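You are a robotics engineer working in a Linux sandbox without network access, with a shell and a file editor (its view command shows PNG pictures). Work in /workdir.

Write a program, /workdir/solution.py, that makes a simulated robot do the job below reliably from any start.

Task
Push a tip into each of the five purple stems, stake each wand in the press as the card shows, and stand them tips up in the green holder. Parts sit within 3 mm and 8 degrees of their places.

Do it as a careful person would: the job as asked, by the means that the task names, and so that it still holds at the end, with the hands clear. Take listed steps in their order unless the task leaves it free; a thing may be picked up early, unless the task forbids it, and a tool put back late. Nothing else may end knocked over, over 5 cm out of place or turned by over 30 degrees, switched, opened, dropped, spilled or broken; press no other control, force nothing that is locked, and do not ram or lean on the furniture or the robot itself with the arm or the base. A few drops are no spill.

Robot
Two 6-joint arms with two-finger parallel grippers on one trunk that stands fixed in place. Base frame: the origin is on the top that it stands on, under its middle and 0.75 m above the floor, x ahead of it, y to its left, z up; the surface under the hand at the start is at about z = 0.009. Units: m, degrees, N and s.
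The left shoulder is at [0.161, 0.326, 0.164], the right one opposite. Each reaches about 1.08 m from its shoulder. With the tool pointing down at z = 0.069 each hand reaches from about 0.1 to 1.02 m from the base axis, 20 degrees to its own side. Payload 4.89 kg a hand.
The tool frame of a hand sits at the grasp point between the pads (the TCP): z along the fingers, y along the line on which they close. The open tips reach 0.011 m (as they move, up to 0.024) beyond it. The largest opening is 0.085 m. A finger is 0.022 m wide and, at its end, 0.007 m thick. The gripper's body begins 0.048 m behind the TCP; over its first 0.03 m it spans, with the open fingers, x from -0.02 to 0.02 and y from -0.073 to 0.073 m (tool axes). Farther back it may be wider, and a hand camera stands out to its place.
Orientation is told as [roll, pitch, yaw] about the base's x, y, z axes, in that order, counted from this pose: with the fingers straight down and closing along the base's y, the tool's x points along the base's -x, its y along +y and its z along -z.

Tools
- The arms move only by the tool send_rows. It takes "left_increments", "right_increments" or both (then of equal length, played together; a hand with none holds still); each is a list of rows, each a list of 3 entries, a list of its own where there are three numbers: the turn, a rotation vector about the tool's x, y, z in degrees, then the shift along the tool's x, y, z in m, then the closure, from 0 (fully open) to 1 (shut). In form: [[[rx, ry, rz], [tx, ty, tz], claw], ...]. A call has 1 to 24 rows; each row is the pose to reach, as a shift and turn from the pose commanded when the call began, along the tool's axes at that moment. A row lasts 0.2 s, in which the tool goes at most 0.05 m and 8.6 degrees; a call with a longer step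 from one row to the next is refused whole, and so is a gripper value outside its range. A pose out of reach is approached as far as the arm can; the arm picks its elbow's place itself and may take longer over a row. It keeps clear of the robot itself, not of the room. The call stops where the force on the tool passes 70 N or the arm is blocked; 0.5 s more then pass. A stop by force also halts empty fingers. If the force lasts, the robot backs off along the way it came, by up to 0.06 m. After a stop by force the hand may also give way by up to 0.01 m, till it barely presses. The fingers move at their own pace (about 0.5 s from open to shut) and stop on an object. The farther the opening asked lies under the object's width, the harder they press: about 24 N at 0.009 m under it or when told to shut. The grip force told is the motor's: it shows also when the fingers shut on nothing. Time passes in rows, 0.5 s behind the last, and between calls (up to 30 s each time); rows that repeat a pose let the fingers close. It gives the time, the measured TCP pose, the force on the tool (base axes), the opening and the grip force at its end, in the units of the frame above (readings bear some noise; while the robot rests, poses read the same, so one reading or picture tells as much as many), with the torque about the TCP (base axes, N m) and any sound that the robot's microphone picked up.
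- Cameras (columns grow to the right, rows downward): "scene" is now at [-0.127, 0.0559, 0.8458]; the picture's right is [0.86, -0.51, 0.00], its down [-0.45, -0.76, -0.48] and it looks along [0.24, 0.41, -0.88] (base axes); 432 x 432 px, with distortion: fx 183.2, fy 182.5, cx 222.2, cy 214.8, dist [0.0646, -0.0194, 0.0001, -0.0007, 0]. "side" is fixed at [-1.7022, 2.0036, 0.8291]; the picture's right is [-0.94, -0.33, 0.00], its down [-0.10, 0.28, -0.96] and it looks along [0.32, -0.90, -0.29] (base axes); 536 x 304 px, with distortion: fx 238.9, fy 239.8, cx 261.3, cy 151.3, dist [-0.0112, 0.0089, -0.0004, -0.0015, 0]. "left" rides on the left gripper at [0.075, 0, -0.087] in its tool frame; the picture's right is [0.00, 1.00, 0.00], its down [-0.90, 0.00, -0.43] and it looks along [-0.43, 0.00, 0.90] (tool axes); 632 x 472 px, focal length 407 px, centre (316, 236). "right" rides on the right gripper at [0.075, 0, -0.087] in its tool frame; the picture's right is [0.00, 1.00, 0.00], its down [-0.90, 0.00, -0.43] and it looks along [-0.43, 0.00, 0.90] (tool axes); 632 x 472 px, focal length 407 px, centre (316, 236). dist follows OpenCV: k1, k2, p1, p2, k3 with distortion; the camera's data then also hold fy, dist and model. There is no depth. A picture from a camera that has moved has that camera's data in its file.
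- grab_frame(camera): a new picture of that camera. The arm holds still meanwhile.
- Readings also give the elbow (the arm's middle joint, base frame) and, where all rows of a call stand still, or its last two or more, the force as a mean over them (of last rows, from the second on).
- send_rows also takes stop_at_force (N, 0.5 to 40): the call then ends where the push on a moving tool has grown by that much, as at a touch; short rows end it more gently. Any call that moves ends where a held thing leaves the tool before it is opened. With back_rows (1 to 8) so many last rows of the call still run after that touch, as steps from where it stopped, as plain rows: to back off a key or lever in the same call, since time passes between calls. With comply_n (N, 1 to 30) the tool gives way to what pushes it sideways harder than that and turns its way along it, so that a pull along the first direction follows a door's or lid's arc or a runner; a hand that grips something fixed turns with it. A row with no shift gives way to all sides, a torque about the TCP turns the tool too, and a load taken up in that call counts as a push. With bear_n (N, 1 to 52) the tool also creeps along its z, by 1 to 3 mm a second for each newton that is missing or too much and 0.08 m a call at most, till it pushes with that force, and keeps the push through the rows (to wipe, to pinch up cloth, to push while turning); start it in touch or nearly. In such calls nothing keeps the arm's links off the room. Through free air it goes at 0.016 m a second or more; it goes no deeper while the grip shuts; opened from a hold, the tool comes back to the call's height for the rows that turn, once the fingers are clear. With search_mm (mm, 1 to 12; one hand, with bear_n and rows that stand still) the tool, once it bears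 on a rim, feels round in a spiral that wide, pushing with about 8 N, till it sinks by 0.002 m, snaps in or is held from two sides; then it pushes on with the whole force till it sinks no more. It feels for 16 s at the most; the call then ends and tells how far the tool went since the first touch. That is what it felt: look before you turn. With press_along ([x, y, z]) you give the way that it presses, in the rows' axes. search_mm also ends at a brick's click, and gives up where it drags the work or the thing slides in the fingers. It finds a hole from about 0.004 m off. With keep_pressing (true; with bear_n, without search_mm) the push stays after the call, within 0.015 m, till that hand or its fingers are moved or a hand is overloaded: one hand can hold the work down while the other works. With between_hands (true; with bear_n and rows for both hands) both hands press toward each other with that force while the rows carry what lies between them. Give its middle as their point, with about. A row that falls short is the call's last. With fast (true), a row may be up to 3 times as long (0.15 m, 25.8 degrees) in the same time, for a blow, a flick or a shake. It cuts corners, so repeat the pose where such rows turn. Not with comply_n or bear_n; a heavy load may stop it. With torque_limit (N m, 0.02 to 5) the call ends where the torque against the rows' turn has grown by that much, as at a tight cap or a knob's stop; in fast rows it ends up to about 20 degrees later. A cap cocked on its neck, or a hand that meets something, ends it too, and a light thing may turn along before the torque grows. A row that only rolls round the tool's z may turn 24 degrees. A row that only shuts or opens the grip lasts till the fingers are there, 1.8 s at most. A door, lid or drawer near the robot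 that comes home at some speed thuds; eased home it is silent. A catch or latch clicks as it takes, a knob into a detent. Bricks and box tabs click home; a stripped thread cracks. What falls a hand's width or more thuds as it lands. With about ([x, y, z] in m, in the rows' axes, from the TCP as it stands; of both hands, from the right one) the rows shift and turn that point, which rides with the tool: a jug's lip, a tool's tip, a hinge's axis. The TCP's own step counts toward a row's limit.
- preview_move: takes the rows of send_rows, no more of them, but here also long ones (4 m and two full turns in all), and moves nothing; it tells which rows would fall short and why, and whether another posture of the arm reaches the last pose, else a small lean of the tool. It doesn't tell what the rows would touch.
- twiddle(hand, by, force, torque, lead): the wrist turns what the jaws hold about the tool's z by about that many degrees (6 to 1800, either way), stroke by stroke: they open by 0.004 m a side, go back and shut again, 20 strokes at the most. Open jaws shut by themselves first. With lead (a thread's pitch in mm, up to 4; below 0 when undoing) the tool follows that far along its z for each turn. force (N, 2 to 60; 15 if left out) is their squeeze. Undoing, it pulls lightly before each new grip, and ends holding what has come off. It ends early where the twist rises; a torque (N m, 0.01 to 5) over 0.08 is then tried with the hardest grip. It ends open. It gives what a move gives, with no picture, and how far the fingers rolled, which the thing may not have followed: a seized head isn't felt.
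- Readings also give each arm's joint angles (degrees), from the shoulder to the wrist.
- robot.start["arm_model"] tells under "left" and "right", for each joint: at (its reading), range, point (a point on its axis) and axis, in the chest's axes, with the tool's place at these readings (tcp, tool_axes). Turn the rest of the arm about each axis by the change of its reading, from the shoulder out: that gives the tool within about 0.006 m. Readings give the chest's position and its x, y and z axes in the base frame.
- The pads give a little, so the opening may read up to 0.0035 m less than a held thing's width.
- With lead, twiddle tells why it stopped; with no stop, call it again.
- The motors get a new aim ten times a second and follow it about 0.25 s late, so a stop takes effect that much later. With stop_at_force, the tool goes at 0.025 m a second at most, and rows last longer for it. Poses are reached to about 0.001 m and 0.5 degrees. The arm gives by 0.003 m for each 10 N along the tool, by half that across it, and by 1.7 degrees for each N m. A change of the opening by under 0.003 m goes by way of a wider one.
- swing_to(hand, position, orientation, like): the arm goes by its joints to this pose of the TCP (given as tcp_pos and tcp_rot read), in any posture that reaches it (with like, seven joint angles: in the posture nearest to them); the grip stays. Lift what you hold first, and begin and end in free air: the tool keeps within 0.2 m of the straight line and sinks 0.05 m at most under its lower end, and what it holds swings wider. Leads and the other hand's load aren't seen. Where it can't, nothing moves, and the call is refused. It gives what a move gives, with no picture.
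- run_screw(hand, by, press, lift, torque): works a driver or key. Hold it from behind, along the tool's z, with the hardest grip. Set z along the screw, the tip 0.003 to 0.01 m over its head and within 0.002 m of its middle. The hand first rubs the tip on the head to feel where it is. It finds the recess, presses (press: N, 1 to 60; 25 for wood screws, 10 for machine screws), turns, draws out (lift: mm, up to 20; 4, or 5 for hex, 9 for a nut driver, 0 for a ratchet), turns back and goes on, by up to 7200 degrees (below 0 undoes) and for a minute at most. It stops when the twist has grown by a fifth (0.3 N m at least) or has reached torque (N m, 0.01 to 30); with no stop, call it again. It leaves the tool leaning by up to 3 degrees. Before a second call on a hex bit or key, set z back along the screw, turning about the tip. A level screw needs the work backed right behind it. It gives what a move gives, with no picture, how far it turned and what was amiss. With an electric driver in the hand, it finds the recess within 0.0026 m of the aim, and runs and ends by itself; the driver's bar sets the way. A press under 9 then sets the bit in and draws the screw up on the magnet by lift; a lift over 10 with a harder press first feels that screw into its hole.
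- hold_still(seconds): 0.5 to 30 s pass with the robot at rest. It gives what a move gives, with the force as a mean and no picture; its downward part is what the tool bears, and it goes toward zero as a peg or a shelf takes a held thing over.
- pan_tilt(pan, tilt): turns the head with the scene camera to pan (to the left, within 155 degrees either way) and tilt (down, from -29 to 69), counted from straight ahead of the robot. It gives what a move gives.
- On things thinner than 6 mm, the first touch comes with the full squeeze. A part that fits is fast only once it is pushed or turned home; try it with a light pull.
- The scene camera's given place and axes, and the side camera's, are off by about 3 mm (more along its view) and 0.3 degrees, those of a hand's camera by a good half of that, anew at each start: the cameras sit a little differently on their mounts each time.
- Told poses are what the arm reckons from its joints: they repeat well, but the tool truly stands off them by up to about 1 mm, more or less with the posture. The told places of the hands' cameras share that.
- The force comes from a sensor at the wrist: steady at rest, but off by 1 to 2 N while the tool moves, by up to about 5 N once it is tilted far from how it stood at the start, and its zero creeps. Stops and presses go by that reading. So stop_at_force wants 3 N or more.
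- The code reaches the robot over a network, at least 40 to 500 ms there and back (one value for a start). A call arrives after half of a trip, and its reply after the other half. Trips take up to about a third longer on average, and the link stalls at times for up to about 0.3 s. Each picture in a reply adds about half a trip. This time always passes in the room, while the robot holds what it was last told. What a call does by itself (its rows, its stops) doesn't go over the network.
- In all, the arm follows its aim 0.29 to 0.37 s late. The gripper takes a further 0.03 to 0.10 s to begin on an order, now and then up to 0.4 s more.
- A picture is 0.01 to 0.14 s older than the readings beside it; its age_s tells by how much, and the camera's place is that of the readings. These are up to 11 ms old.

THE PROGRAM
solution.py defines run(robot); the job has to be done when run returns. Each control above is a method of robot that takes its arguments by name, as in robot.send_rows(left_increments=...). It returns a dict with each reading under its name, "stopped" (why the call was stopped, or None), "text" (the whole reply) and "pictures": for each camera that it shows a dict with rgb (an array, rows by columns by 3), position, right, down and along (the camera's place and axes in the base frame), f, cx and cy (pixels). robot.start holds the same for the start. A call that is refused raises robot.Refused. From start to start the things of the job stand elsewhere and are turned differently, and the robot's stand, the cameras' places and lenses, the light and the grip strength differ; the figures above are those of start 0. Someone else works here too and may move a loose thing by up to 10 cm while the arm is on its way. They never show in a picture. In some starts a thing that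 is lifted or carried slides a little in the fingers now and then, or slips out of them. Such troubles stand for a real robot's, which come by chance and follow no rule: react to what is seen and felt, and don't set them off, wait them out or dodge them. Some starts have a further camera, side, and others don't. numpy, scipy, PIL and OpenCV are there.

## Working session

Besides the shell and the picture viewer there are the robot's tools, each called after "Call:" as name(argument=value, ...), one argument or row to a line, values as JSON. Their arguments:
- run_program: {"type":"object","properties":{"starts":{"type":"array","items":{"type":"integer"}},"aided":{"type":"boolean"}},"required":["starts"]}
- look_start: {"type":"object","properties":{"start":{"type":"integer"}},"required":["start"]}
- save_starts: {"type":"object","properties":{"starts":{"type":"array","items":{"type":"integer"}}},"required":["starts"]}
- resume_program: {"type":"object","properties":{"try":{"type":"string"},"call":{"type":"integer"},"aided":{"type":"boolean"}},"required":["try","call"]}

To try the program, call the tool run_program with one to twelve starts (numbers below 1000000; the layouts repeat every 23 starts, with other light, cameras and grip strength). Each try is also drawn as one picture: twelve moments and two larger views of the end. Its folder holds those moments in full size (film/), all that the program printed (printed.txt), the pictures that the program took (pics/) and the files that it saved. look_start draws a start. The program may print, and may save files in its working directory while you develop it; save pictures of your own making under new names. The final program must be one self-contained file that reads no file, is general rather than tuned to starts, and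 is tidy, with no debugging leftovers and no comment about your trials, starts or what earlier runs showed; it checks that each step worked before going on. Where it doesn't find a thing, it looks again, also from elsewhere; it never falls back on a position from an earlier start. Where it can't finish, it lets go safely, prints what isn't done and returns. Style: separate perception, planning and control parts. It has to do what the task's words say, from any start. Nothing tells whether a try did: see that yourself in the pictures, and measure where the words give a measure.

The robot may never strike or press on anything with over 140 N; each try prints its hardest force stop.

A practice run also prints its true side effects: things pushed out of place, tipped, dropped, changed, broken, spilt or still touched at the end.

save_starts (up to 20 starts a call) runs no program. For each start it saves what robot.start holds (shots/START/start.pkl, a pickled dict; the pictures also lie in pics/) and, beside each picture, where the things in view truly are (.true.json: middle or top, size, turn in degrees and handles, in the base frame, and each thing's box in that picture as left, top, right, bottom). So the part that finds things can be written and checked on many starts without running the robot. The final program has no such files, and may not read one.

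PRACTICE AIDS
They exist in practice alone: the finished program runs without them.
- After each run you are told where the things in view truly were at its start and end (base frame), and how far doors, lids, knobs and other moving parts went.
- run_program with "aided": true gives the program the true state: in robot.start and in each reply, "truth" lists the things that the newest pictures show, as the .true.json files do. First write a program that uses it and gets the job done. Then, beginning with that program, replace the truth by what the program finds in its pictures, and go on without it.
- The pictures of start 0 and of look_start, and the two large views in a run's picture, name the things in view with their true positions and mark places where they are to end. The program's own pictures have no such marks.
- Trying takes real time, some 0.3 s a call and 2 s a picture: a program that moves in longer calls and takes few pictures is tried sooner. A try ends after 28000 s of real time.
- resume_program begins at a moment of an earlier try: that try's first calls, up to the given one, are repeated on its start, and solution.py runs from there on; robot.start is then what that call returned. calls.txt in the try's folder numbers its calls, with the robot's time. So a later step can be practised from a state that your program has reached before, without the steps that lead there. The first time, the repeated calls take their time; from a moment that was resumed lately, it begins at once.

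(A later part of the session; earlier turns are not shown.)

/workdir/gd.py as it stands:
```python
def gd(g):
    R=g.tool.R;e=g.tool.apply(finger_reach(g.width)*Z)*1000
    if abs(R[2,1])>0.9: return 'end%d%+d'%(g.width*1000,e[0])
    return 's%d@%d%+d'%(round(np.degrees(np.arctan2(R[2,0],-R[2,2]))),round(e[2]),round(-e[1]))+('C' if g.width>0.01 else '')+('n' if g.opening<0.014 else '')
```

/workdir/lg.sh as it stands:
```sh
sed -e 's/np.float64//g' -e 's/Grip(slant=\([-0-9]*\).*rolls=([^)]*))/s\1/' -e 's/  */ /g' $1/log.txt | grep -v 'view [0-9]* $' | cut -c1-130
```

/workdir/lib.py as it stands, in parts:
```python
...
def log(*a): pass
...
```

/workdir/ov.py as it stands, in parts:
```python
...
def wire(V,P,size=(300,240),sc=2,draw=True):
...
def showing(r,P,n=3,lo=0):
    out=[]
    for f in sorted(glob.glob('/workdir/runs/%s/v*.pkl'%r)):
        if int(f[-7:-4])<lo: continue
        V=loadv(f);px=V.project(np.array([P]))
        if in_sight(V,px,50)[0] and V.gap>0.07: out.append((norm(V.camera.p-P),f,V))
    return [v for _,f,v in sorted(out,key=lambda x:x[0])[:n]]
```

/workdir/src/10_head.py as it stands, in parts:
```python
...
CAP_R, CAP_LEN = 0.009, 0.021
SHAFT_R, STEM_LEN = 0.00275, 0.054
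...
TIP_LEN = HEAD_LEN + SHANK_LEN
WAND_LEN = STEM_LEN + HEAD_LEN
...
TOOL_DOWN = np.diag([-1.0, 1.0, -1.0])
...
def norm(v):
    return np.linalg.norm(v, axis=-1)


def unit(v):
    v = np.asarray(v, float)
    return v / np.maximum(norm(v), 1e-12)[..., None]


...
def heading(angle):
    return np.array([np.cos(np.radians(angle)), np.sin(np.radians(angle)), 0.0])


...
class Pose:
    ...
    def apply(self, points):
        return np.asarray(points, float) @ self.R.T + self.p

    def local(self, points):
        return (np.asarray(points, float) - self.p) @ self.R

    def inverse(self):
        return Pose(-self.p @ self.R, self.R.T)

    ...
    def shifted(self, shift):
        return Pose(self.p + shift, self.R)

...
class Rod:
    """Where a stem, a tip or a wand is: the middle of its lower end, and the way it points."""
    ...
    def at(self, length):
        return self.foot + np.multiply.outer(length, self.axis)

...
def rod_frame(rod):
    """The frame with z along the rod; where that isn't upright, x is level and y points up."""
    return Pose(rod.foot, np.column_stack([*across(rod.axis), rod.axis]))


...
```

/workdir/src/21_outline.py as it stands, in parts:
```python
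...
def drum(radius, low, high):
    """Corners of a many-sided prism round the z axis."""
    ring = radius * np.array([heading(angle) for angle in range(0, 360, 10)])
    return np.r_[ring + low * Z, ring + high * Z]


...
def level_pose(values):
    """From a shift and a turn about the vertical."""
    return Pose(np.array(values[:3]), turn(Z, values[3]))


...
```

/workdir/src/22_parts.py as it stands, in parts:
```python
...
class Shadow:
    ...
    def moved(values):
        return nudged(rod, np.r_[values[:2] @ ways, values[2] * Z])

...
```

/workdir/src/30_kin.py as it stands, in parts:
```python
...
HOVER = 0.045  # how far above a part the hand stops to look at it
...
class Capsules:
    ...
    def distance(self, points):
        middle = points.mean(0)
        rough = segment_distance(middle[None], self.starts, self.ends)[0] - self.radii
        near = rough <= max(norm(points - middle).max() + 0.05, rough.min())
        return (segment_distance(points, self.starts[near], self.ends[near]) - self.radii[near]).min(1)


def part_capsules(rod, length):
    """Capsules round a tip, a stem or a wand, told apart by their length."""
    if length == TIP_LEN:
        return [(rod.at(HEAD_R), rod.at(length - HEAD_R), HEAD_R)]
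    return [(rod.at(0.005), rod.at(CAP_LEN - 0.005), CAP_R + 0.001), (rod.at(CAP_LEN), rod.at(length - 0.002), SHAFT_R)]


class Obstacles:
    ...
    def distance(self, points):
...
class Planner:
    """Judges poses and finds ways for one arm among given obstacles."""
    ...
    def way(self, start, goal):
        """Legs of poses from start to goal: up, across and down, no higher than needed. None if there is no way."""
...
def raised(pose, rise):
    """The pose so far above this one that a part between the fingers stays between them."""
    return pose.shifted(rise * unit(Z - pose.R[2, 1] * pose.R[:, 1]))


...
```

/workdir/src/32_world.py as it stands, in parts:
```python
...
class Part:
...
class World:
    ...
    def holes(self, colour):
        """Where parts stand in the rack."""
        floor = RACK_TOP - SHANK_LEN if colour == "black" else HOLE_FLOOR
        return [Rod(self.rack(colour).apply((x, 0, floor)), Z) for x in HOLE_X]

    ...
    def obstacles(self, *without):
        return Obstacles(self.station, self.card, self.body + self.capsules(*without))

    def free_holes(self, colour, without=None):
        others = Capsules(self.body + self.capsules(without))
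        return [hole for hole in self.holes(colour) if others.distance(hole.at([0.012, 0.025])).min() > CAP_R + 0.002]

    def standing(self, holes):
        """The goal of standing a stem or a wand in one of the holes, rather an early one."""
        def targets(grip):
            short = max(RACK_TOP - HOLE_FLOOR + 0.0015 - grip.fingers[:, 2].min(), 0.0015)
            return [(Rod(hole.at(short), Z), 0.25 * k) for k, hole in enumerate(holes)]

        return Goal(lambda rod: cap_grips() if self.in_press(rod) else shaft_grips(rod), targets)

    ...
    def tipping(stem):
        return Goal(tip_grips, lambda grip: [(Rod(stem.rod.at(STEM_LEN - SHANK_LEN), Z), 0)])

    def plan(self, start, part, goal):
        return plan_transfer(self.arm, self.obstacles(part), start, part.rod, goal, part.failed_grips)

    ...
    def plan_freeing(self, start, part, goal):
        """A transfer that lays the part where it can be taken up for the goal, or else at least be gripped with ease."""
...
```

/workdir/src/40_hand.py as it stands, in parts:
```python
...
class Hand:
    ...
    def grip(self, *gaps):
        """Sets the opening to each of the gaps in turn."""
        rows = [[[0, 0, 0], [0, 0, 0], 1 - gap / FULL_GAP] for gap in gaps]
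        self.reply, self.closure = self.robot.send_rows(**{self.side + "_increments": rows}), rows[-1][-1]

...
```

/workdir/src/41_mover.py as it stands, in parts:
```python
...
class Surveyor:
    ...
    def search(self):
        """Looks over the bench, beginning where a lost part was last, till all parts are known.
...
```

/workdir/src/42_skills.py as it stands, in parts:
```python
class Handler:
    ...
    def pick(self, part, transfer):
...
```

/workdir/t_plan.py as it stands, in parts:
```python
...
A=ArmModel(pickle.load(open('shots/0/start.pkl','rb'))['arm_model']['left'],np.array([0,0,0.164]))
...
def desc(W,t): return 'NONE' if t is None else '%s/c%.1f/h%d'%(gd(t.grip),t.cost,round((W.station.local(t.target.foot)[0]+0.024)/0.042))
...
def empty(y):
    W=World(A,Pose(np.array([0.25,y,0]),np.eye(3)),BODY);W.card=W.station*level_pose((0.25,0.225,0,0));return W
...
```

```bash
cd /workdir; cat > x.py <<'E'
from ov import *
P=np.array([0.289,0.685,0.012])
vs=showing('046_start10',P,8,lo=40)
print([t for t in vs[0].truth if t['name']=='purple stem'])
ims=[wire(V,P,size=(160,130),sc=2,draw=False) for V in vs]
cv2.imwrite('v/a.png',np.vstack([np.hstack(ims[:4]),np.hstack(ims[4:8])]))
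E
python3 x.py; grep -h -A1 STOP runs/046*/log.txt runs/039*/log.txt | grep 'held thing' | cut -c1-60; grep -B1 'held thing' runs/046*/trace.txt runs/039*/trace.txt | cut -c1-130
```

```text
[{'name': 'purple stem', 'centre': [0.268, 0.806, 0.038], 'size': [0.018, 0.018, 0.054], 'yaw': 76.0, 'tilt': 0, 'foot_top_z': [0.011, 0.065]}, {'name': 'purple stem', 'centre': [0.311, 0.805, 0.038], 'size': [0.018, 0.018, 0.054], 'yaw': 125.0, 'tilt': 0, 'foot_top_z': [0.011, 0.065]}, {'name': 'purple stem', 'centre': [0.226, 0.805, 0.038], 'size': [0.018, 0.018, 0.054], 'yaw': 142.0, 'tilt': 0, 'foot_top_z': [0.011, 0.065]}, {'name': 'purple stem', 'centre': [0.29, 0.676, 0.013], 'size': [0.018, 0.018, 0.054], 'yaw': -149.0, 'tilt': 81, 'foot_top_z': [-0.003, 0.029]}, {'name': 'purple stem', 'centre': [0.352, 0.805, 0.038], 'size': [0.018, 0.018, 0.054], 'yaw': -127.0, 'tilt': 0, 'foot_top_z': [0.011, 0.065]}]
 105.5 STOP stopped in row 10 (left hand): the held thing le
 976.4 STOP stopped in row 23 (left hand): the held thing le
 250.7 STOP stopped in row 9 (left hand): the held thing lef
 283.0 STOP stopped in row 10 (left hand): the held thing le
runs/046_start10/trace.txt-38 102.4 6 [281.2 731.5  89.9] [-0.1, 14.9, 150.2] [-0.4, 0.7, -0.8] 0.0057 39.9 
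runs/046_start10/trace.txt:39 105.5 21 [266.1 750.  163.5] [-0.1, 14.9, 153.7] [-0.3, 0.5, -0.3] 0.0 33.9 stopped in row 10 (left 
--
runs/046_start11/trace.txt-463 970.3 9 [232.5  85.4  61.1] [-0.1, -29.2, 179.7] [-4.6, -2.0, -0.7] 0.0175 42.1 
runs/046_start11/trace.txt:464 976.4 24 [164.  147.3 102.2] [-8.5, 23.1, -61.3] [0.6, -0.6, -1.0] 0.0 33.9 stopped in row 23 (left
--
runs/046_start16/trace.txt-106 248.2 6 [468.1 846.8  90.7] [-0.1, 0.3, 90.1] [0.7, 0.5, -0.7] 0.0053 41.8 
runs/046_start16/trace.txt:107 250.7 13 [378.8 779.9  97.5] [-0.2, -0.3, 90.1] [0.3, 0.7, 0.3] 0.0 35.6 stopped in row 9 (left han
--
runs/039_start7/trace.txt-142 280.4 6 [351.5 724.7  80.9] [-0.1, -0.1, 90.0] [0.7, -0.5, -0.2] 0.0049 3.6 
runs/039_start7/trace.txt:143 283.0 10 [351.6 654.8 122. ] [-0.1, -0.1, 90.0] [0.5, 0.0, -0.4] 0.0042 0.0 stopped in row 10 (left 
```

View /workdir/v/a.png

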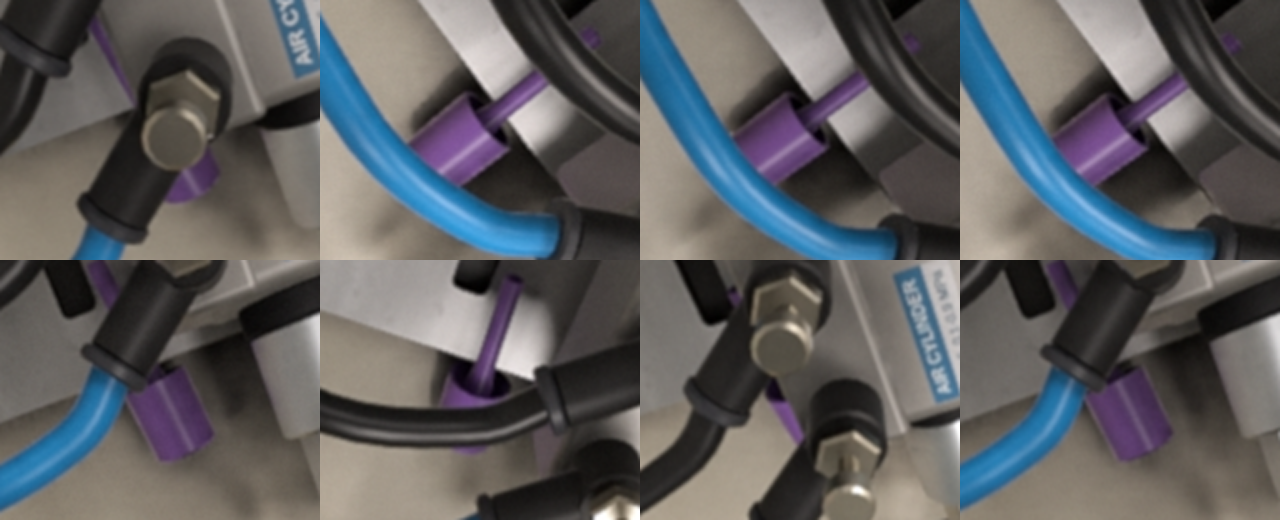

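```bash
cd /workdir
cp -r src v/src_after_046; cat src/21_outline.py
```

```text
def block(x, y, z):
    return lattice(x, y, z)


def drum(radius, low, high):
    """Corners of a many-sided prism round the z axis."""
    ring = radius * np.array([heading(angle) for angle in range(0, 360, 10)])
    return np.r_[ring + low * Z, ring + high * Z]


def gripper_solids(gap):
    """Convex pieces round what the gripper hides from its own camera, in the tool's frame."""
    end, inner = finger_reach(gap), gap / 2
    pad = block((-PAD_HALF, PAD_HALF), (inner + 0.001, inner + PAD_THICK + 0.001), (end - PAD_LEN, end + 0.001))
    back = block((-0.009, 0.009), (inner + 0.002, inner + 0.016), (end - 0.055, end - 0.005))
    links = np.r_[block((-0.016, 0.016), (inner + 0.001, inner + 0.034), (end - 0.055, end - 0.037)),
                  block((-0.020, 0.020), (0.008, 0.068 + 0.11 * gap), [-0.072])]
    return [solid * (1, side, 1) for solid in (pad, back, links) for side in (1, -1)]


def hull_of(pixels):
    """Indices of the convex hull's corners, and the outward normals of the sides that follow them."""
    corners = cv2.convexHull(pixels.astype(np.float32), returnPoints=False)[:, 0]
    sides = unit(pixels[np.roll(corners, -1)] - pixels[corners])
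    normals = sides[:, ::-1] * (1, -1)
    return corners, normals * np.sign(((pixels[corners] - pixels.mean(0)) * normals).sum())


def outside(points, pixels):
    """How far the points lie outside the convex hull of the pixels."""
    corners, normals = hull_of(pixels)
    return (points @ normals.T - (pixels[corners] * normals).sum(1)).max(-1)


def in_sight(view, pixels, border=4):
    """Which pixels lie in the picture and not behind the gripper."""
    seen = np.all((pixels > border) & (pixels < view.size - 1 - border), axis=-1)
    for solid in gripper_solids(view.gap):
        seen &= outside(pixels, view.project(view.tool.apply(solid))) > 0
    return seen


def outline(view, solids, seen, spacing=2.5):
    """Points along the outline of a body of convex pieces that has this pose before the camera: in the body's
    frame, in the picture, and their outward normals there."""
    flats = [view.pixels(seen.apply(solid)) for solid in solids]
    found = []
    for solid, flat in zip(solids, flats):
        corners, normals = hull_of(flat)
        loop = np.r_[corners, corners[0]]
        marks = np.r_[0, np.cumsum(norm(np.diff(flat[loop], axis=0)))]
        count = int(np.clip(marks[-1] / spacing, 4, 400))
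        place = np.interp((np.arange(count) + 0.5) * marks[-1] / count, marks, range(len(loop)))
        side, share = place.astype(int), place[:, None] % 1
        points = solid[loop[side]] * (1 - share) + solid[loop[side + 1]] * share
        pixels = view.pixels(seen.apply(points))
        keep = in_sight(view, pixels) & (seen.apply(points)[:, 2] > 0.02)
        for other in flats:
            if other is not flat:
                keep &= outside(pixels, other) > 1.0
        found.append((points[keep], pixels[keep], normals[side][keep]))
    return tuple(np.concatenate(part) for part in zip(*found))


def sample(image, pixels):
    return ndimage.map_coordinates(image, [pixels[..., 1], pixels[..., 0]], order=1, mode="nearest", output=float)


def find_edges(image, pixels, normals, reach):
    """Along each normal, where the image falls most steeply: how far out that is, and by how much a pixel."""
    steps = np.arange(-reach - 2, reach + 2.1, 0.5)
    profiles = sample(image, pixels[:, None] + steps[:, None] * normals[:, None])
    fall = -2 * ndimage.gaussian_filter1d(profiles, 1.4, axis=1, order=1, mode="nearest")
    peak = 4 + np.argmax(fall[:, 4:-4], axis=1)
    before, at, after = (fall[np.arange(len(peak)), peak + k] for k in (-1, 0, 1))
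    offsets = steps[peak] + 0.25 * (after - before) / np.maximum(2 * at - before - after, 1e-6)
    return np.clip(offsets, -reach, reach), at * (at >= np.maximum(before, after))


@dataclass
class Fit:
    """The fitted values, the points of the body's outline that were looked for, and by how many pixels
    each misses an edge."""
    values: np.ndarray
    points: np.ndarray
    misses: np.ndarray

    def support(self, low=-np.inf, high=np.inf, unseen=0.0):
        """The share of the outline between two heights of the body that lies on an edge."""
        some = self.misses[(self.points[:, 2] >= low) & (self.points[:, 2] <= high)]
        return float(np.mean(some < 1.3)) if len(some) > 3 else unseen

    def error(self):
        """From 0 for a long outline that lies on its edges to 4 for none."""
        return float(np.mean(np.minimum(np.r_[self.misses, [2] * 4], 2) ** 2))


def fit_outline(views, colour, solids, place, spread, reaches=(8, 4, 2.5, 2), shown=None):
    """The values for which place(values, view), the body's pose before the camera, lays its outline on the
    colour's edges. The values are expected to lie within about the spread of zero.
    shown(points) tells which points of the body can be seen."""
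    spread = np.asarray(spread, float)
    images = [view.strength(colour) for view in views]
    scaled = np.zeros(len(spread) + 1)
    for reach in reaches:
        matches = []
        for view, image in zip(views, images):
            points, pixels, normals = outline(view, solids, place(scaled[:-1] * spread, view))
            if shown is not None:
                points, pixels, normals = (part[shown(points)] for part in (points, pixels, normals))
            offsets, falls = find_edges(image, pixels, normals, reach)
            matches.append((view, points, pixels + offsets[:, None] * normals, normals, falls))
        trust = np.clip(np.concatenate([match[-1] for match in matches]) / 4 - 0.4, 0, 1)
        if trust.sum() < 8:
            return Fit(scaled[:-1] * spread, np.concatenate([match[1] for match in matches]), trust + np.inf)

        def misses(guess):
            return np.concatenate([
                ((view.pixels(place(guess[:-1] * spread, view).apply(points)) - edges) * normals).sum(1)
                for view, points, edges, normals, _ in matches]) + 0.15 * guess[-1]

        for _ in range(4):
            miss = misses(scaled)
            slopes = np.array([misses(scaled + 0.01 * step) - miss for step in np.eye(len(scaled))]) / 0.01
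            weights = trust / (1 + (miss / (0.3 * reach)) ** 2)
            scaled -= np.linalg.solve(slopes * weights @ slopes.T + np.eye(len(scaled)), slopes * weights @ miss + scaled)
    FITS.append((matches, misses(scaled), trust, scaled[-1] * 0.15))  # dev
    del FITS[:-3]  # dev
    return Fit(scaled[:-1] * spread, np.concatenate([match[1] for match in matches]),
               np.where(trust > 0, np.abs(misses(scaled)), np.inf))


FITS = []  # dev
RACK_SOLIDS = [block(RACK_X, (-RACK_HALF, RACK_HALF), (0, RACK_TOP))]
GROOVE_BANKS = [block((-ANVIL_HALF[0], ANVIL_HALF[0]), sides, [ANVIL_TOP])
                for sides in ((0.0025, GROOVE_Y - GROOVE_HALF), (GROOVE_Y + GROOVE_HALF, ANVIL_HALF[1]))]


def on_rack_top(points):
    return points[:, 2] > RACK_TOP - 1e-4


def before_trigger(points):
    """Which edges of the anvil stand out against the black trigger."""
    return (points[:, 0] < -0.003) & (points[:, 1] < TRIGGER_Y[1] - 0.003)


def level_pose(values):
    """From a shift and a turn about the vertical."""
    return Pose(np.array(values[:3]), turn(Z, values[3]))


def fit_fixture(views, name, guess, spread, reaches):
    """The pose of a rack, or of the press, and the support for it."""
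    def place(values, view):
        return view.camera.inverse() * guess * level_pose(values)

    if name == "press":
        fit = fit_outline(views, "white", GROOVE_BANKS, place, spread, reaches, before_trigger)
    else:
        fit = fit_outline(views, name, RACK_SOLIDS, place, spread, reaches, on_rack_top)
    return guess * level_pose(fit.values), fit.support()


def calibrate(views, rack, turn_spread):
    """The camera's pose on the tool and the yellow rack's pose, from views of the rack from all round."""
    def place(values, view):
        return (view.tool * CAMERA_MOUNT * Pose.of(values[:6])).inverse() * rack * level_pose(values[6:])

    spread = (0.002, 0.002, 0.003, 0.3, 0.3, 0.3, 0.01, 0.01, 0.0003, turn_spread)
    fit = fit_outline(views, "yellow", RACK_SOLIDS, place, spread, (16, 8, 4, 2.5, 2))
    return CAMERA_MOUNT * Pose.of(fit.values[:6]), rack * level_pose(fit.values[6:]), fit.support()


def fixture_shift(view, station, name):
    """How far a rack or the press seems to lie off its place in this view; the arm's posture makes the difference."""
    guess = station * Pose(RACK_Y.get(name, 0) * Y, np.eye(3))
    pose, support = fit_fixture([view], name, guess, (0.001, 0.001, 0.00002, 0.01), (5, 3, 2))
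    log("   shift", name, ((pose.p - guess.p) * 1000).round(2), round(support, 2))  # dev
    return (pose.p - guess.p) * (support > 0.6 and norm(pose.p - guess.p) < 0.0016)
```

```bash
cd /workdir; for s in 2 15; do ./lg.sh runs/046_start$s | grep -v -e count -e line -e 'stem?' | grep -B4 -A4 "didn't get"; done;  for s in 2 10; do ./lg.sh runs/046_start$s | grep -v -e count -e line -e 'stem?' | grep -B20 "cap doesn't" | cut -c1-100 | sed -n '1,11p;20,21p'; done
```

```text
 299.6 down False [-0.31 -0.49 -0.1 ] [-0.1 -0.8 -0.2]
 303.1 refit [-0.11 0.07 0. ] [0.98 1. 1. ] 46
 303.1 pick [0.039 0.227 0.009] [0.95 0.31 0. ] s-55@36+0 -> [0.102 0.285 0.012] 1.06
 307.9 refit [-0.15 0.21 0. ] [0.94 1. 1. ] 125
 316.1 PRINT Setback: the fingers didn't get the part.
 331.3 pick [0.103 0.213 0.009] [0.95 0.31 0. ] s-55@46+0n -> [0.102 0.285 0.012] 2.46
 339.1 refit [ 0.03 -0.09 0. ] [0.93 1. 1. ] 122
 344.4 gap 0.0052 [-0.45 0.32 0.66] 26.6
 353.9 view 137 TRUE held off [0.6 0. 0.1] tilt 0/0
 51.1 calibrated [ 0.2498 0.3549 -0.0002] 0.97 [ 0.57 -0.19 2. ]
 51.1 calibrated [ 0.2498 0.355 -0.0002] 0.97 [ 0.63 -0.12 2.05]
 51.1 pick [0.2 0.263 0.009] [0.9 0.43 0. ] s-90@34+2n -> [0.2 0.325 0.01 ] 1.24
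 71.0 refit [0.14 0.3 0. ] [1. 1. 1.] 119
 79.8 PRINT Setback: the fingers didn't get the part.
 106.6 pick [0.201 0.253 0.009] [0.87 0.49 0. ] s95@19+1C -> [0.2 0.325 0.01 ] 1.68
 129.6 refit [ 0.03 -0.22 0. ] [1. 1. 1.] 122
 134.9 gap 0.018 [-0.23 0.03 0.22] 30.2
 167.1 pick [0.202 0.325 0.009] [0.05 1. 0. ] s55@36+0 -> [-0.024 0.285 0.012] 1.13
1479.4 PRINT Setback: the trigger doesn't go down.
1526.8 pick [0.203 0.293 0.009] [-0.01 -1. 0. ] s-55@36+0 -> [0.144 0.285 0.012] 0.97
1538.1 refit [0.4 0.25 0. ] [0.96 1. 1. ] 119
1543.4 gap 0.0056 [0.88 0.56 0.09] 26.3
1552.5 view 706 TRUE held off [-0.8 -1.3 -1.2] tilt 7/0
1552.5 held 1.02 1.02 [0. 0. 0.] 0.0
1552.5 shift yellow [-0. 0.68 -0. ] 1.0
1560.8 down True [-0.44 -1.36 5.74] [-2.8 -3.6 -1.7]
1566.6 down True [0.76 0.14 7.74] [-2.7 -2.2 -1.1]
1570.2 down True [0.26 1.34 7.34] [-3. -2.6 -0.9]
1576.1 down True [-0.54 0.44 6.94] [-2.5 -2.7 -1.7]
1634.8 down True [2.56 0.14 7.74] [-3. -2.7 -0.2]
1634.8 PRINT Setback: the cap doesn't go into the hole.
 809.1 PRINT Setback: the trigger doesn't go down.
 864.4 pick [-0.12 0.268 0.009] [-0.51 0.86 0. ] s-45@36-1 -> [0.144 0.285 0.012] 0.62
 872.3 refit [-0.1 0.11 0. ] [0.97 1. 1. ] 114
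 878.7 gap 0.0053 [0.57 0.19 0.18] 39.9
 889.8 view 318 TRUE held off [-0.8 1.5 -2.2] tilt 2/0 SLIDE
 889.8 held 0.43 0.43 [0. 0. 0.] 0.0
 889.8 shift yellow [-0.14 1.06 0. ] 0.61
 897.1 down True [ 0.02 -0.27 8.79] [ 0.7 -0.3 1. ]
 903.5 down True [1.02 0.23 8.89] [ 0.6 -0.6 0.8]
 909.9 down True [-0.08 0.93 8.89] [ 0.7 -0.3 0.6]
 916.5 down True [-0.68 0.53 8.79] [ 0.6 -0.1 1.1]
 979.5 down True [2.17 0.01 8.82] [ 0.5 -0.1 1.1]
 979.5 PRINT Setback: the cap doesn't go into the hole.
```

```bash
cd /workdir; awk '$2>=71 && $2<=80' runs/046_start15/trace.txt | cut -c1-150; awk '$2>=307 && $2<=317' runs/046_start2/trace.txt | cut -c1-150;  awk '$2>=1538 && $2<=1553' runs/046_start2/trace.txt | cut -c1-150; cat > x.py <<'E'
from lib import *
import collections
# held error by grip type
for d in sorted(glob.glob('runs/046_start*')):
    g=None;n=0;out=[]
    for l in open(d+'/log.txt'):
        if ' pick ' in l:
            if g and (n>1 or bad): out.append((g,n,bad))
            g=(l.split()[0],re.search(r'\] (s-?\d+@\S+|end\S+)',l)[1],'up' if '1.]' in l.split('s')[0] else 'ly');n=0;bad=None
        if ' down ' in l: n+=1
        m=re.search(r'TRUE held off \[(.*?)\] tilt (\d+)/(\d+)',l)
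        if m and (norm(np.array(m[1].split(),float))>1.9 or abs(int(m[2])-int(m[3]))>2): bad=m[0][13:]
    print(d[9:],out)
E
python3 x.py | sed 's/  */ /g'
```

```text
20 71.0 15 [474.  360.5  75.3] [-12.0, -0.1, 25.7] [0.2, 0.6, -0.3] 0.0115 0.1 
22 72.7 2 [475.9 357.2  60.1] [-12.0, -0.1, 25.7] [0.4, 0.6, -0.1] 0.0115 0.2 
23 75.0 7 [478.4 352.6  30.9] [-12.0, -0.1, 25.7] [0.2, 0.9, 0.0] 0.0115 0.0 
24 76.5 2 [478.7 352.6  33.3] [-12.1, -0.2, 25.2] [1.5, 1.1, 5.8] 0.0 20.3 
25 78.1 1 [478.7 352.6  33.6] [-12.0, -0.1, 25.2] [0.6, 0.7, -0.4] 0.012 0.0 
26 79.8 4 [473.7 360.2  74.7] [-12.1, -0.1, 25.2] [0.2, 0.9, -0.6] 0.012 0.0 
114 307.9 17 [336.3 312.5  74.7] [-0.2, 35.0, 18.3] [0.6, -0.9, -1.3] 0.0209 0.0 
116 309.5 2 [336.3 312.8  59.8] [-0.2, 35.0, 18.3] [0.2, -1.8, -0.8] 0.0209 0.1 
117 311.7 7 [335.8 312.3  29.2] [-0.2, 35.0, 18.3] [-0.3, -1.4, -0.8] 0.0209 0.1 
118 313.2 2 [335.8 312.3  29.2] [-0.2, 35.0, 17.8] [0.3, -1.3, -0.7] 0.0 22.8 
119 314.4 1 [335.8 312.3  29.2] [-0.2, 35.0, 17.8] [0.7, -1.3, -0.5] 0.0209 0.0 
120 316.1 4 [335.5 312.5  74.6] [-0.2, 34.9, 17.8] [-0.2, -1.5, -1.1] 0.0209 0.0 
698 1538.1 8 [453.  312.8  74.3] [-0.1, 34.9, -90.8] [-1.1, -0.4, 1.0] 0.0212 0.1 
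700 1539.7 2 [452.9 313.5  59.8] [-0.1, 34.9, -91.9] [-0.7, -0.4, 1.1] 0.0212 0.1 
701 1541.9 7 [452.9 313.5  29.4] [-0.1, 34.9, -91.8] [-1.0, -0.4, 1.4] 0.0212 0.1 
702 1543.4 2 [452.9 313.5  29.4] [-0.1, 34.9, -91.8] [-1.0, -0.5, 1.5] 0.0056 26.3 
703 1545.5 6 [452.6 313.5  58.9] [-0.1, 34.9, -91.9] [-1.0, -0.9, 1.0] 0.0056 25.6 
704 1551.3 24 [399.9 374.4  84.7] [0.1, -54.8, -105.0] [-2.2, -2.3, -2.0] 0.0056 25.8 
705 1552.5 2 [399.9 374.4  84.7] [0.1, -54.8, -105.0] [-2.1, -2.3, -2.0] 0.0056 25.1 
start0 [(('39.0', 's-45@36-1', 'ly'), 2, None), (('133.0', 's0@36+0', 'up'), 6, None), (('428.2', 's-45@36-1', 'ly'), 5, None), (('611.3', 's-45@36-1', 'ly'), 6, None), (('826.4', 's-45@36-1', 'ly'), 6, None), (('954.1', 's-55@36+0', 'ly'), 12, None), (('1163.5', 's60@20+4C', 'ly'), 3, None), (('1394.8', 's-55@36+0', 'ly'), 6, None), (('1499.3', 's55@15+1C', 'ly'), 3, None)]
start1 [(('72.8', 's0@36+0', 'up'), 5, None), (('365.9', 's60@20+4C', 'ly'), 4, None), (('495.2', 's-45@36-1', 'ly'), 5, None), (('657.8', 's60@20+4C', 'ly'), 4, None)]
start10 [(('864.4', 's-45@36-1', 'ly'), 13, ' [-0.8 1.5 -2.2] tilt 2/0'), (('1103.3', 's-45@36-1', 'ly'), 5, None), (('1602.6', 's60@20+4C', 'ly'), 6, None)]
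start11 [(('797.9', 's60@20+4C', 'ly'), 2, None)]
start12 [(('181.6', 's0@13+0', 'up'), 1, ' [ 0.4 -1.8 -0.1] tilt 4/0'), (('475.6', 's60@20+4C', 'ly'), 5, None)]
start13 []
start14 [(('137.5', 's0@36+0', 'up'), 6, None), (('220.3', 's0@36+0', 'up'), 5, None), (('719.3', 's-45@36-1', 'ly'), 4, None)]
start15 [(('760.0', 's-55@36+0', 'ly'), 6, ' [-0.2 -1.1 -0.2] tilt 6/0'), (('922.8', 's-45@36-1', 'ly'), 2, None), (('1225.3', 's50@14+0C', 'ly'), 1, ' [-0.3 -0.1 2.4] tilt 1/0')]
start16 [(('266.1', 's0@36+0', 'up'), 5, None), (('581.3', 's60@20+4C', 'ly'), 9, ' [1.2 0. 0.5] tilt 3/0')]
start2 [(('1366.4', 's-45@36-1', 'ly'), 5, None), (('1526.8', 's-55@36+0', 'ly'), 13, ' [-0.8 -1.3 -1.2] tilt 7/0')]
start4 []
start6 [(('181.9', 's0@36+0', 'up'), 4, None)]
```

```bash
cd /workdir; cat > t_drop.py <<'E'
# offline coverage of dropped parts: python3 t_drop.py kind a b
from t_plan import *
def profile(length):
    s=np.arange(0,length+1e-6,0.001)
    if length==TIP_LEN: return s,np.interp(s,[0,0.006,0.0061,0.015,0.021,0.028],[0.0012,0.0012,0.0021,0.0027,0.0023,0.0012]),0.016
    return s,np.where(s<=CAP_LEN+1e-6,CAP_R,SHAFT_R),0.016
def rest(W,g,length,c):
    ob=W.obstacles();low=ob.boxes[(ob.boxes[:,5]<=0.0225)]
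    a=heading(g.uniform(0,360));s,r,com=profile(length);xy=W.station.local(c)+np.outer(s-com,a)
    dx=np.maximum(np.maximum(low[:,0]-xy[:,:1],xy[:,:1]-low[:,1]),0);dy=np.maximum(np.maximum(low[:,2]-xy[:,1:2],xy[:,1:2]-low[:,3]),0)
    need=np.where((dx==0)&(dy==0),low[:,5],0).max(1)+r
    sl=np.r_[0,np.linspace(-0.8,0.8,161)];z=(need-sl[:,None]*(s-com)).max(1)+1e-6*abs(sl);k=z.argmin()
    if abs(sl[k])>0.7: return None
    ax=unit(a+sl[k]*Z);rod=Rod(np.r_[c[:2],z[k]]-com*ax,ax)
    F=rod_frame(rod);P=np.concatenate([F.apply(drum(rr,ss,ss)[:36:3]) for ss,rr in zip(s[::2],r[::2])])
    return rod if ob.distance(P).min()>-0.0012 and norm((P-A.base)[:,:2]).min()>0.075 and W.station.local(rod.at(com))[1]<0.425 else None
def case(kind,seed):
    g=np.random.default_rng(seed);W=empty(g.choice([0.07,0.37,0.42,0.42,0.47,0.47,0.52]));H=W.holes('yellow');T=W.holes('black')
    W.card=W.station*level_pose((0.25+g.uniform(-0.02,0.03),0.225,0,g.uniform(-4,4)))
    n=g.integers(0,5)
    if kind=='stem': W.stems=[Part(H[i],STEM_LEN) for i in g.permutation(5)[:4]];W.tips=[Part(h,TIP_LEN) for h in T];L=STEM_LEN
    if kind=='tip': W.stems=[Part(H[i],WAND_LEN if i<4 else STEM_LEN) for i in range(5)];L=TIP_LEN
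    if kind=='wand': W.stems=[Part(H[i],WAND_LEN) for i in range(n)]+[Part(h,WAND_LEN,True) for h in W.holes('green')[:4-n]];L=WAND_LEN
    while True:
        if kind=='stem': c=np.r_[g.normal(0.06,0.10),g.normal(0.29,0.075),0]
        if kind=='tip': c=np.r_[g.uniform(-0.03,0.15)+g.normal(0,0.025),g.normal(0.32,0.04),0]
        if kind=='wand': c=np.r_[g.normal(0.0,0.06),g.uniform(-0.28,0.32),0]
        rod=rest(W,g,L,W.station.apply(c))
        if rod: break
    p=Part(rod,L);(W.tips if kind=='tip' else W.stems).append(p);return W,p
CUR=Pose(np.array([0.35,0.6,0.3]),TOOL_DOWN)
def solve(W,p):
    goal=W.tipping([s for s in W.stems if s.length==STEM_LEN][0]) if p.length==TIP_LEN else W.standing(W.free_holes('yellow',p))
    return W.plan(CUR,p,goal) or W.plan_freeing(CUR,p,goal)
def ways(W,p,t):
    above=t.pick.shifted(HOVER*t.approach) if hasattr(t,'approach') else raised(t.pick,HOVER)
    if not Planner(A,W.obstacles(),t.grip.opening).way(CUR,above): return 'NOWAY1'
    P=Planner(A,W.obstacles(p),t.grip.width,part_capsules(p.rod.moved(t.pick.inverse()),p.length))
    return '' if P.way(t.pick,raised(t.place,0.03)) else 'NOWAY2'
if __name__=='__main__':
  for kind in sys.argv[1].split(','):
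    for s in (range(int(sys.argv[2]),int(sys.argv[3])) if len(sys.argv)>3 else eval(sys.argv[2])):
        W,p=case(kind,s);t0=time.time();t=solve(W,p);late=''
        if t is None or ways(W,p,t):
            keep=[q for q in W.stems if q is p or q.staked]
            if kind=='tip': keep=[Part(max(W.holes('yellow'),key=lambda h:norm(h.foot-p.rod.foot)),STEM_LEN)]
            if kind=='stem': W.tips=W.tips[-1:]
            if len(keep)<len(W.stems): W.stems=keep;t=solve(W,p);late='LATE'
        print(kind,s,W.station.p[1],(W.station.local(p.rod.foot)*1000).round().astype(int),p.rod.axis.round(2),late,'FREE' if t and t.frees else '',desc(W,t),ways(W,p,t) if t else '','%.0fs'%(time.time()-t0),flush=True)
E
(timeout 560 python3 t_drop.py stem,tip 0 40 > p1.txt 2>&1 &) ; timeout 560 python3 t_drop.py wand 0 40 > p2.txt 2>&1; for k in stem tip wand; do cat p1.txt p2.txt | grep ^$k | awk '{n++} /NO/{f++} /LATE/{l++} /FREE/{r++} END{print n,"fail",f,"late",l,"free",r}'; done; cat p1.txt p2.txt | grep -e NO -e Err | sed 's/  */ /g'
```

```text
40 fail 3 late 3 free 23
14 fail  late 1 free 10
40 fail 8 late 6 free 22
stem 3 0.47 [ 30 125 19] [0.54 0.84 0. ] LATE NONE 14s
stem 9 0.42 [ 1 330 9] [ 0.87 -0.49 0. ] LATE NONE 7s
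stem 11 0.07 [146 140 9] [-0.68 0.73 0. ] LATE NONE 10s
wand 1 0.42 [-17 -30 19] [-0.95 -0.31 0. ] LATE NONE 14s
wand 4 0.47 [ 3 195 9] [ 1. -0.1 0. ] LATE NONE 14s
wand 11 0.07 [ 19 -197 9] [ 0.95 -0.32 0. ] NONE 8s
wand 24 0.42 [ 3 65 19] [-0.91 -0.42 0. ] LATE NONE 11s
wand 29 0.52 [ -26 -205 9] [0.99 0.13 0. ] NONE 5s
wand 30 0.07 [-23 201 9] [ 0.67 -0.74 0.07] LATE NONE 11s
wand 31 0.42 [ 31 -172 9] [ 0.99 -0.13 0. ] LATE NONE 12s
wand 39 0.52 [ 33 192 9] [-0.54 -0.84 0.1 ] LATE NONE 10s
```

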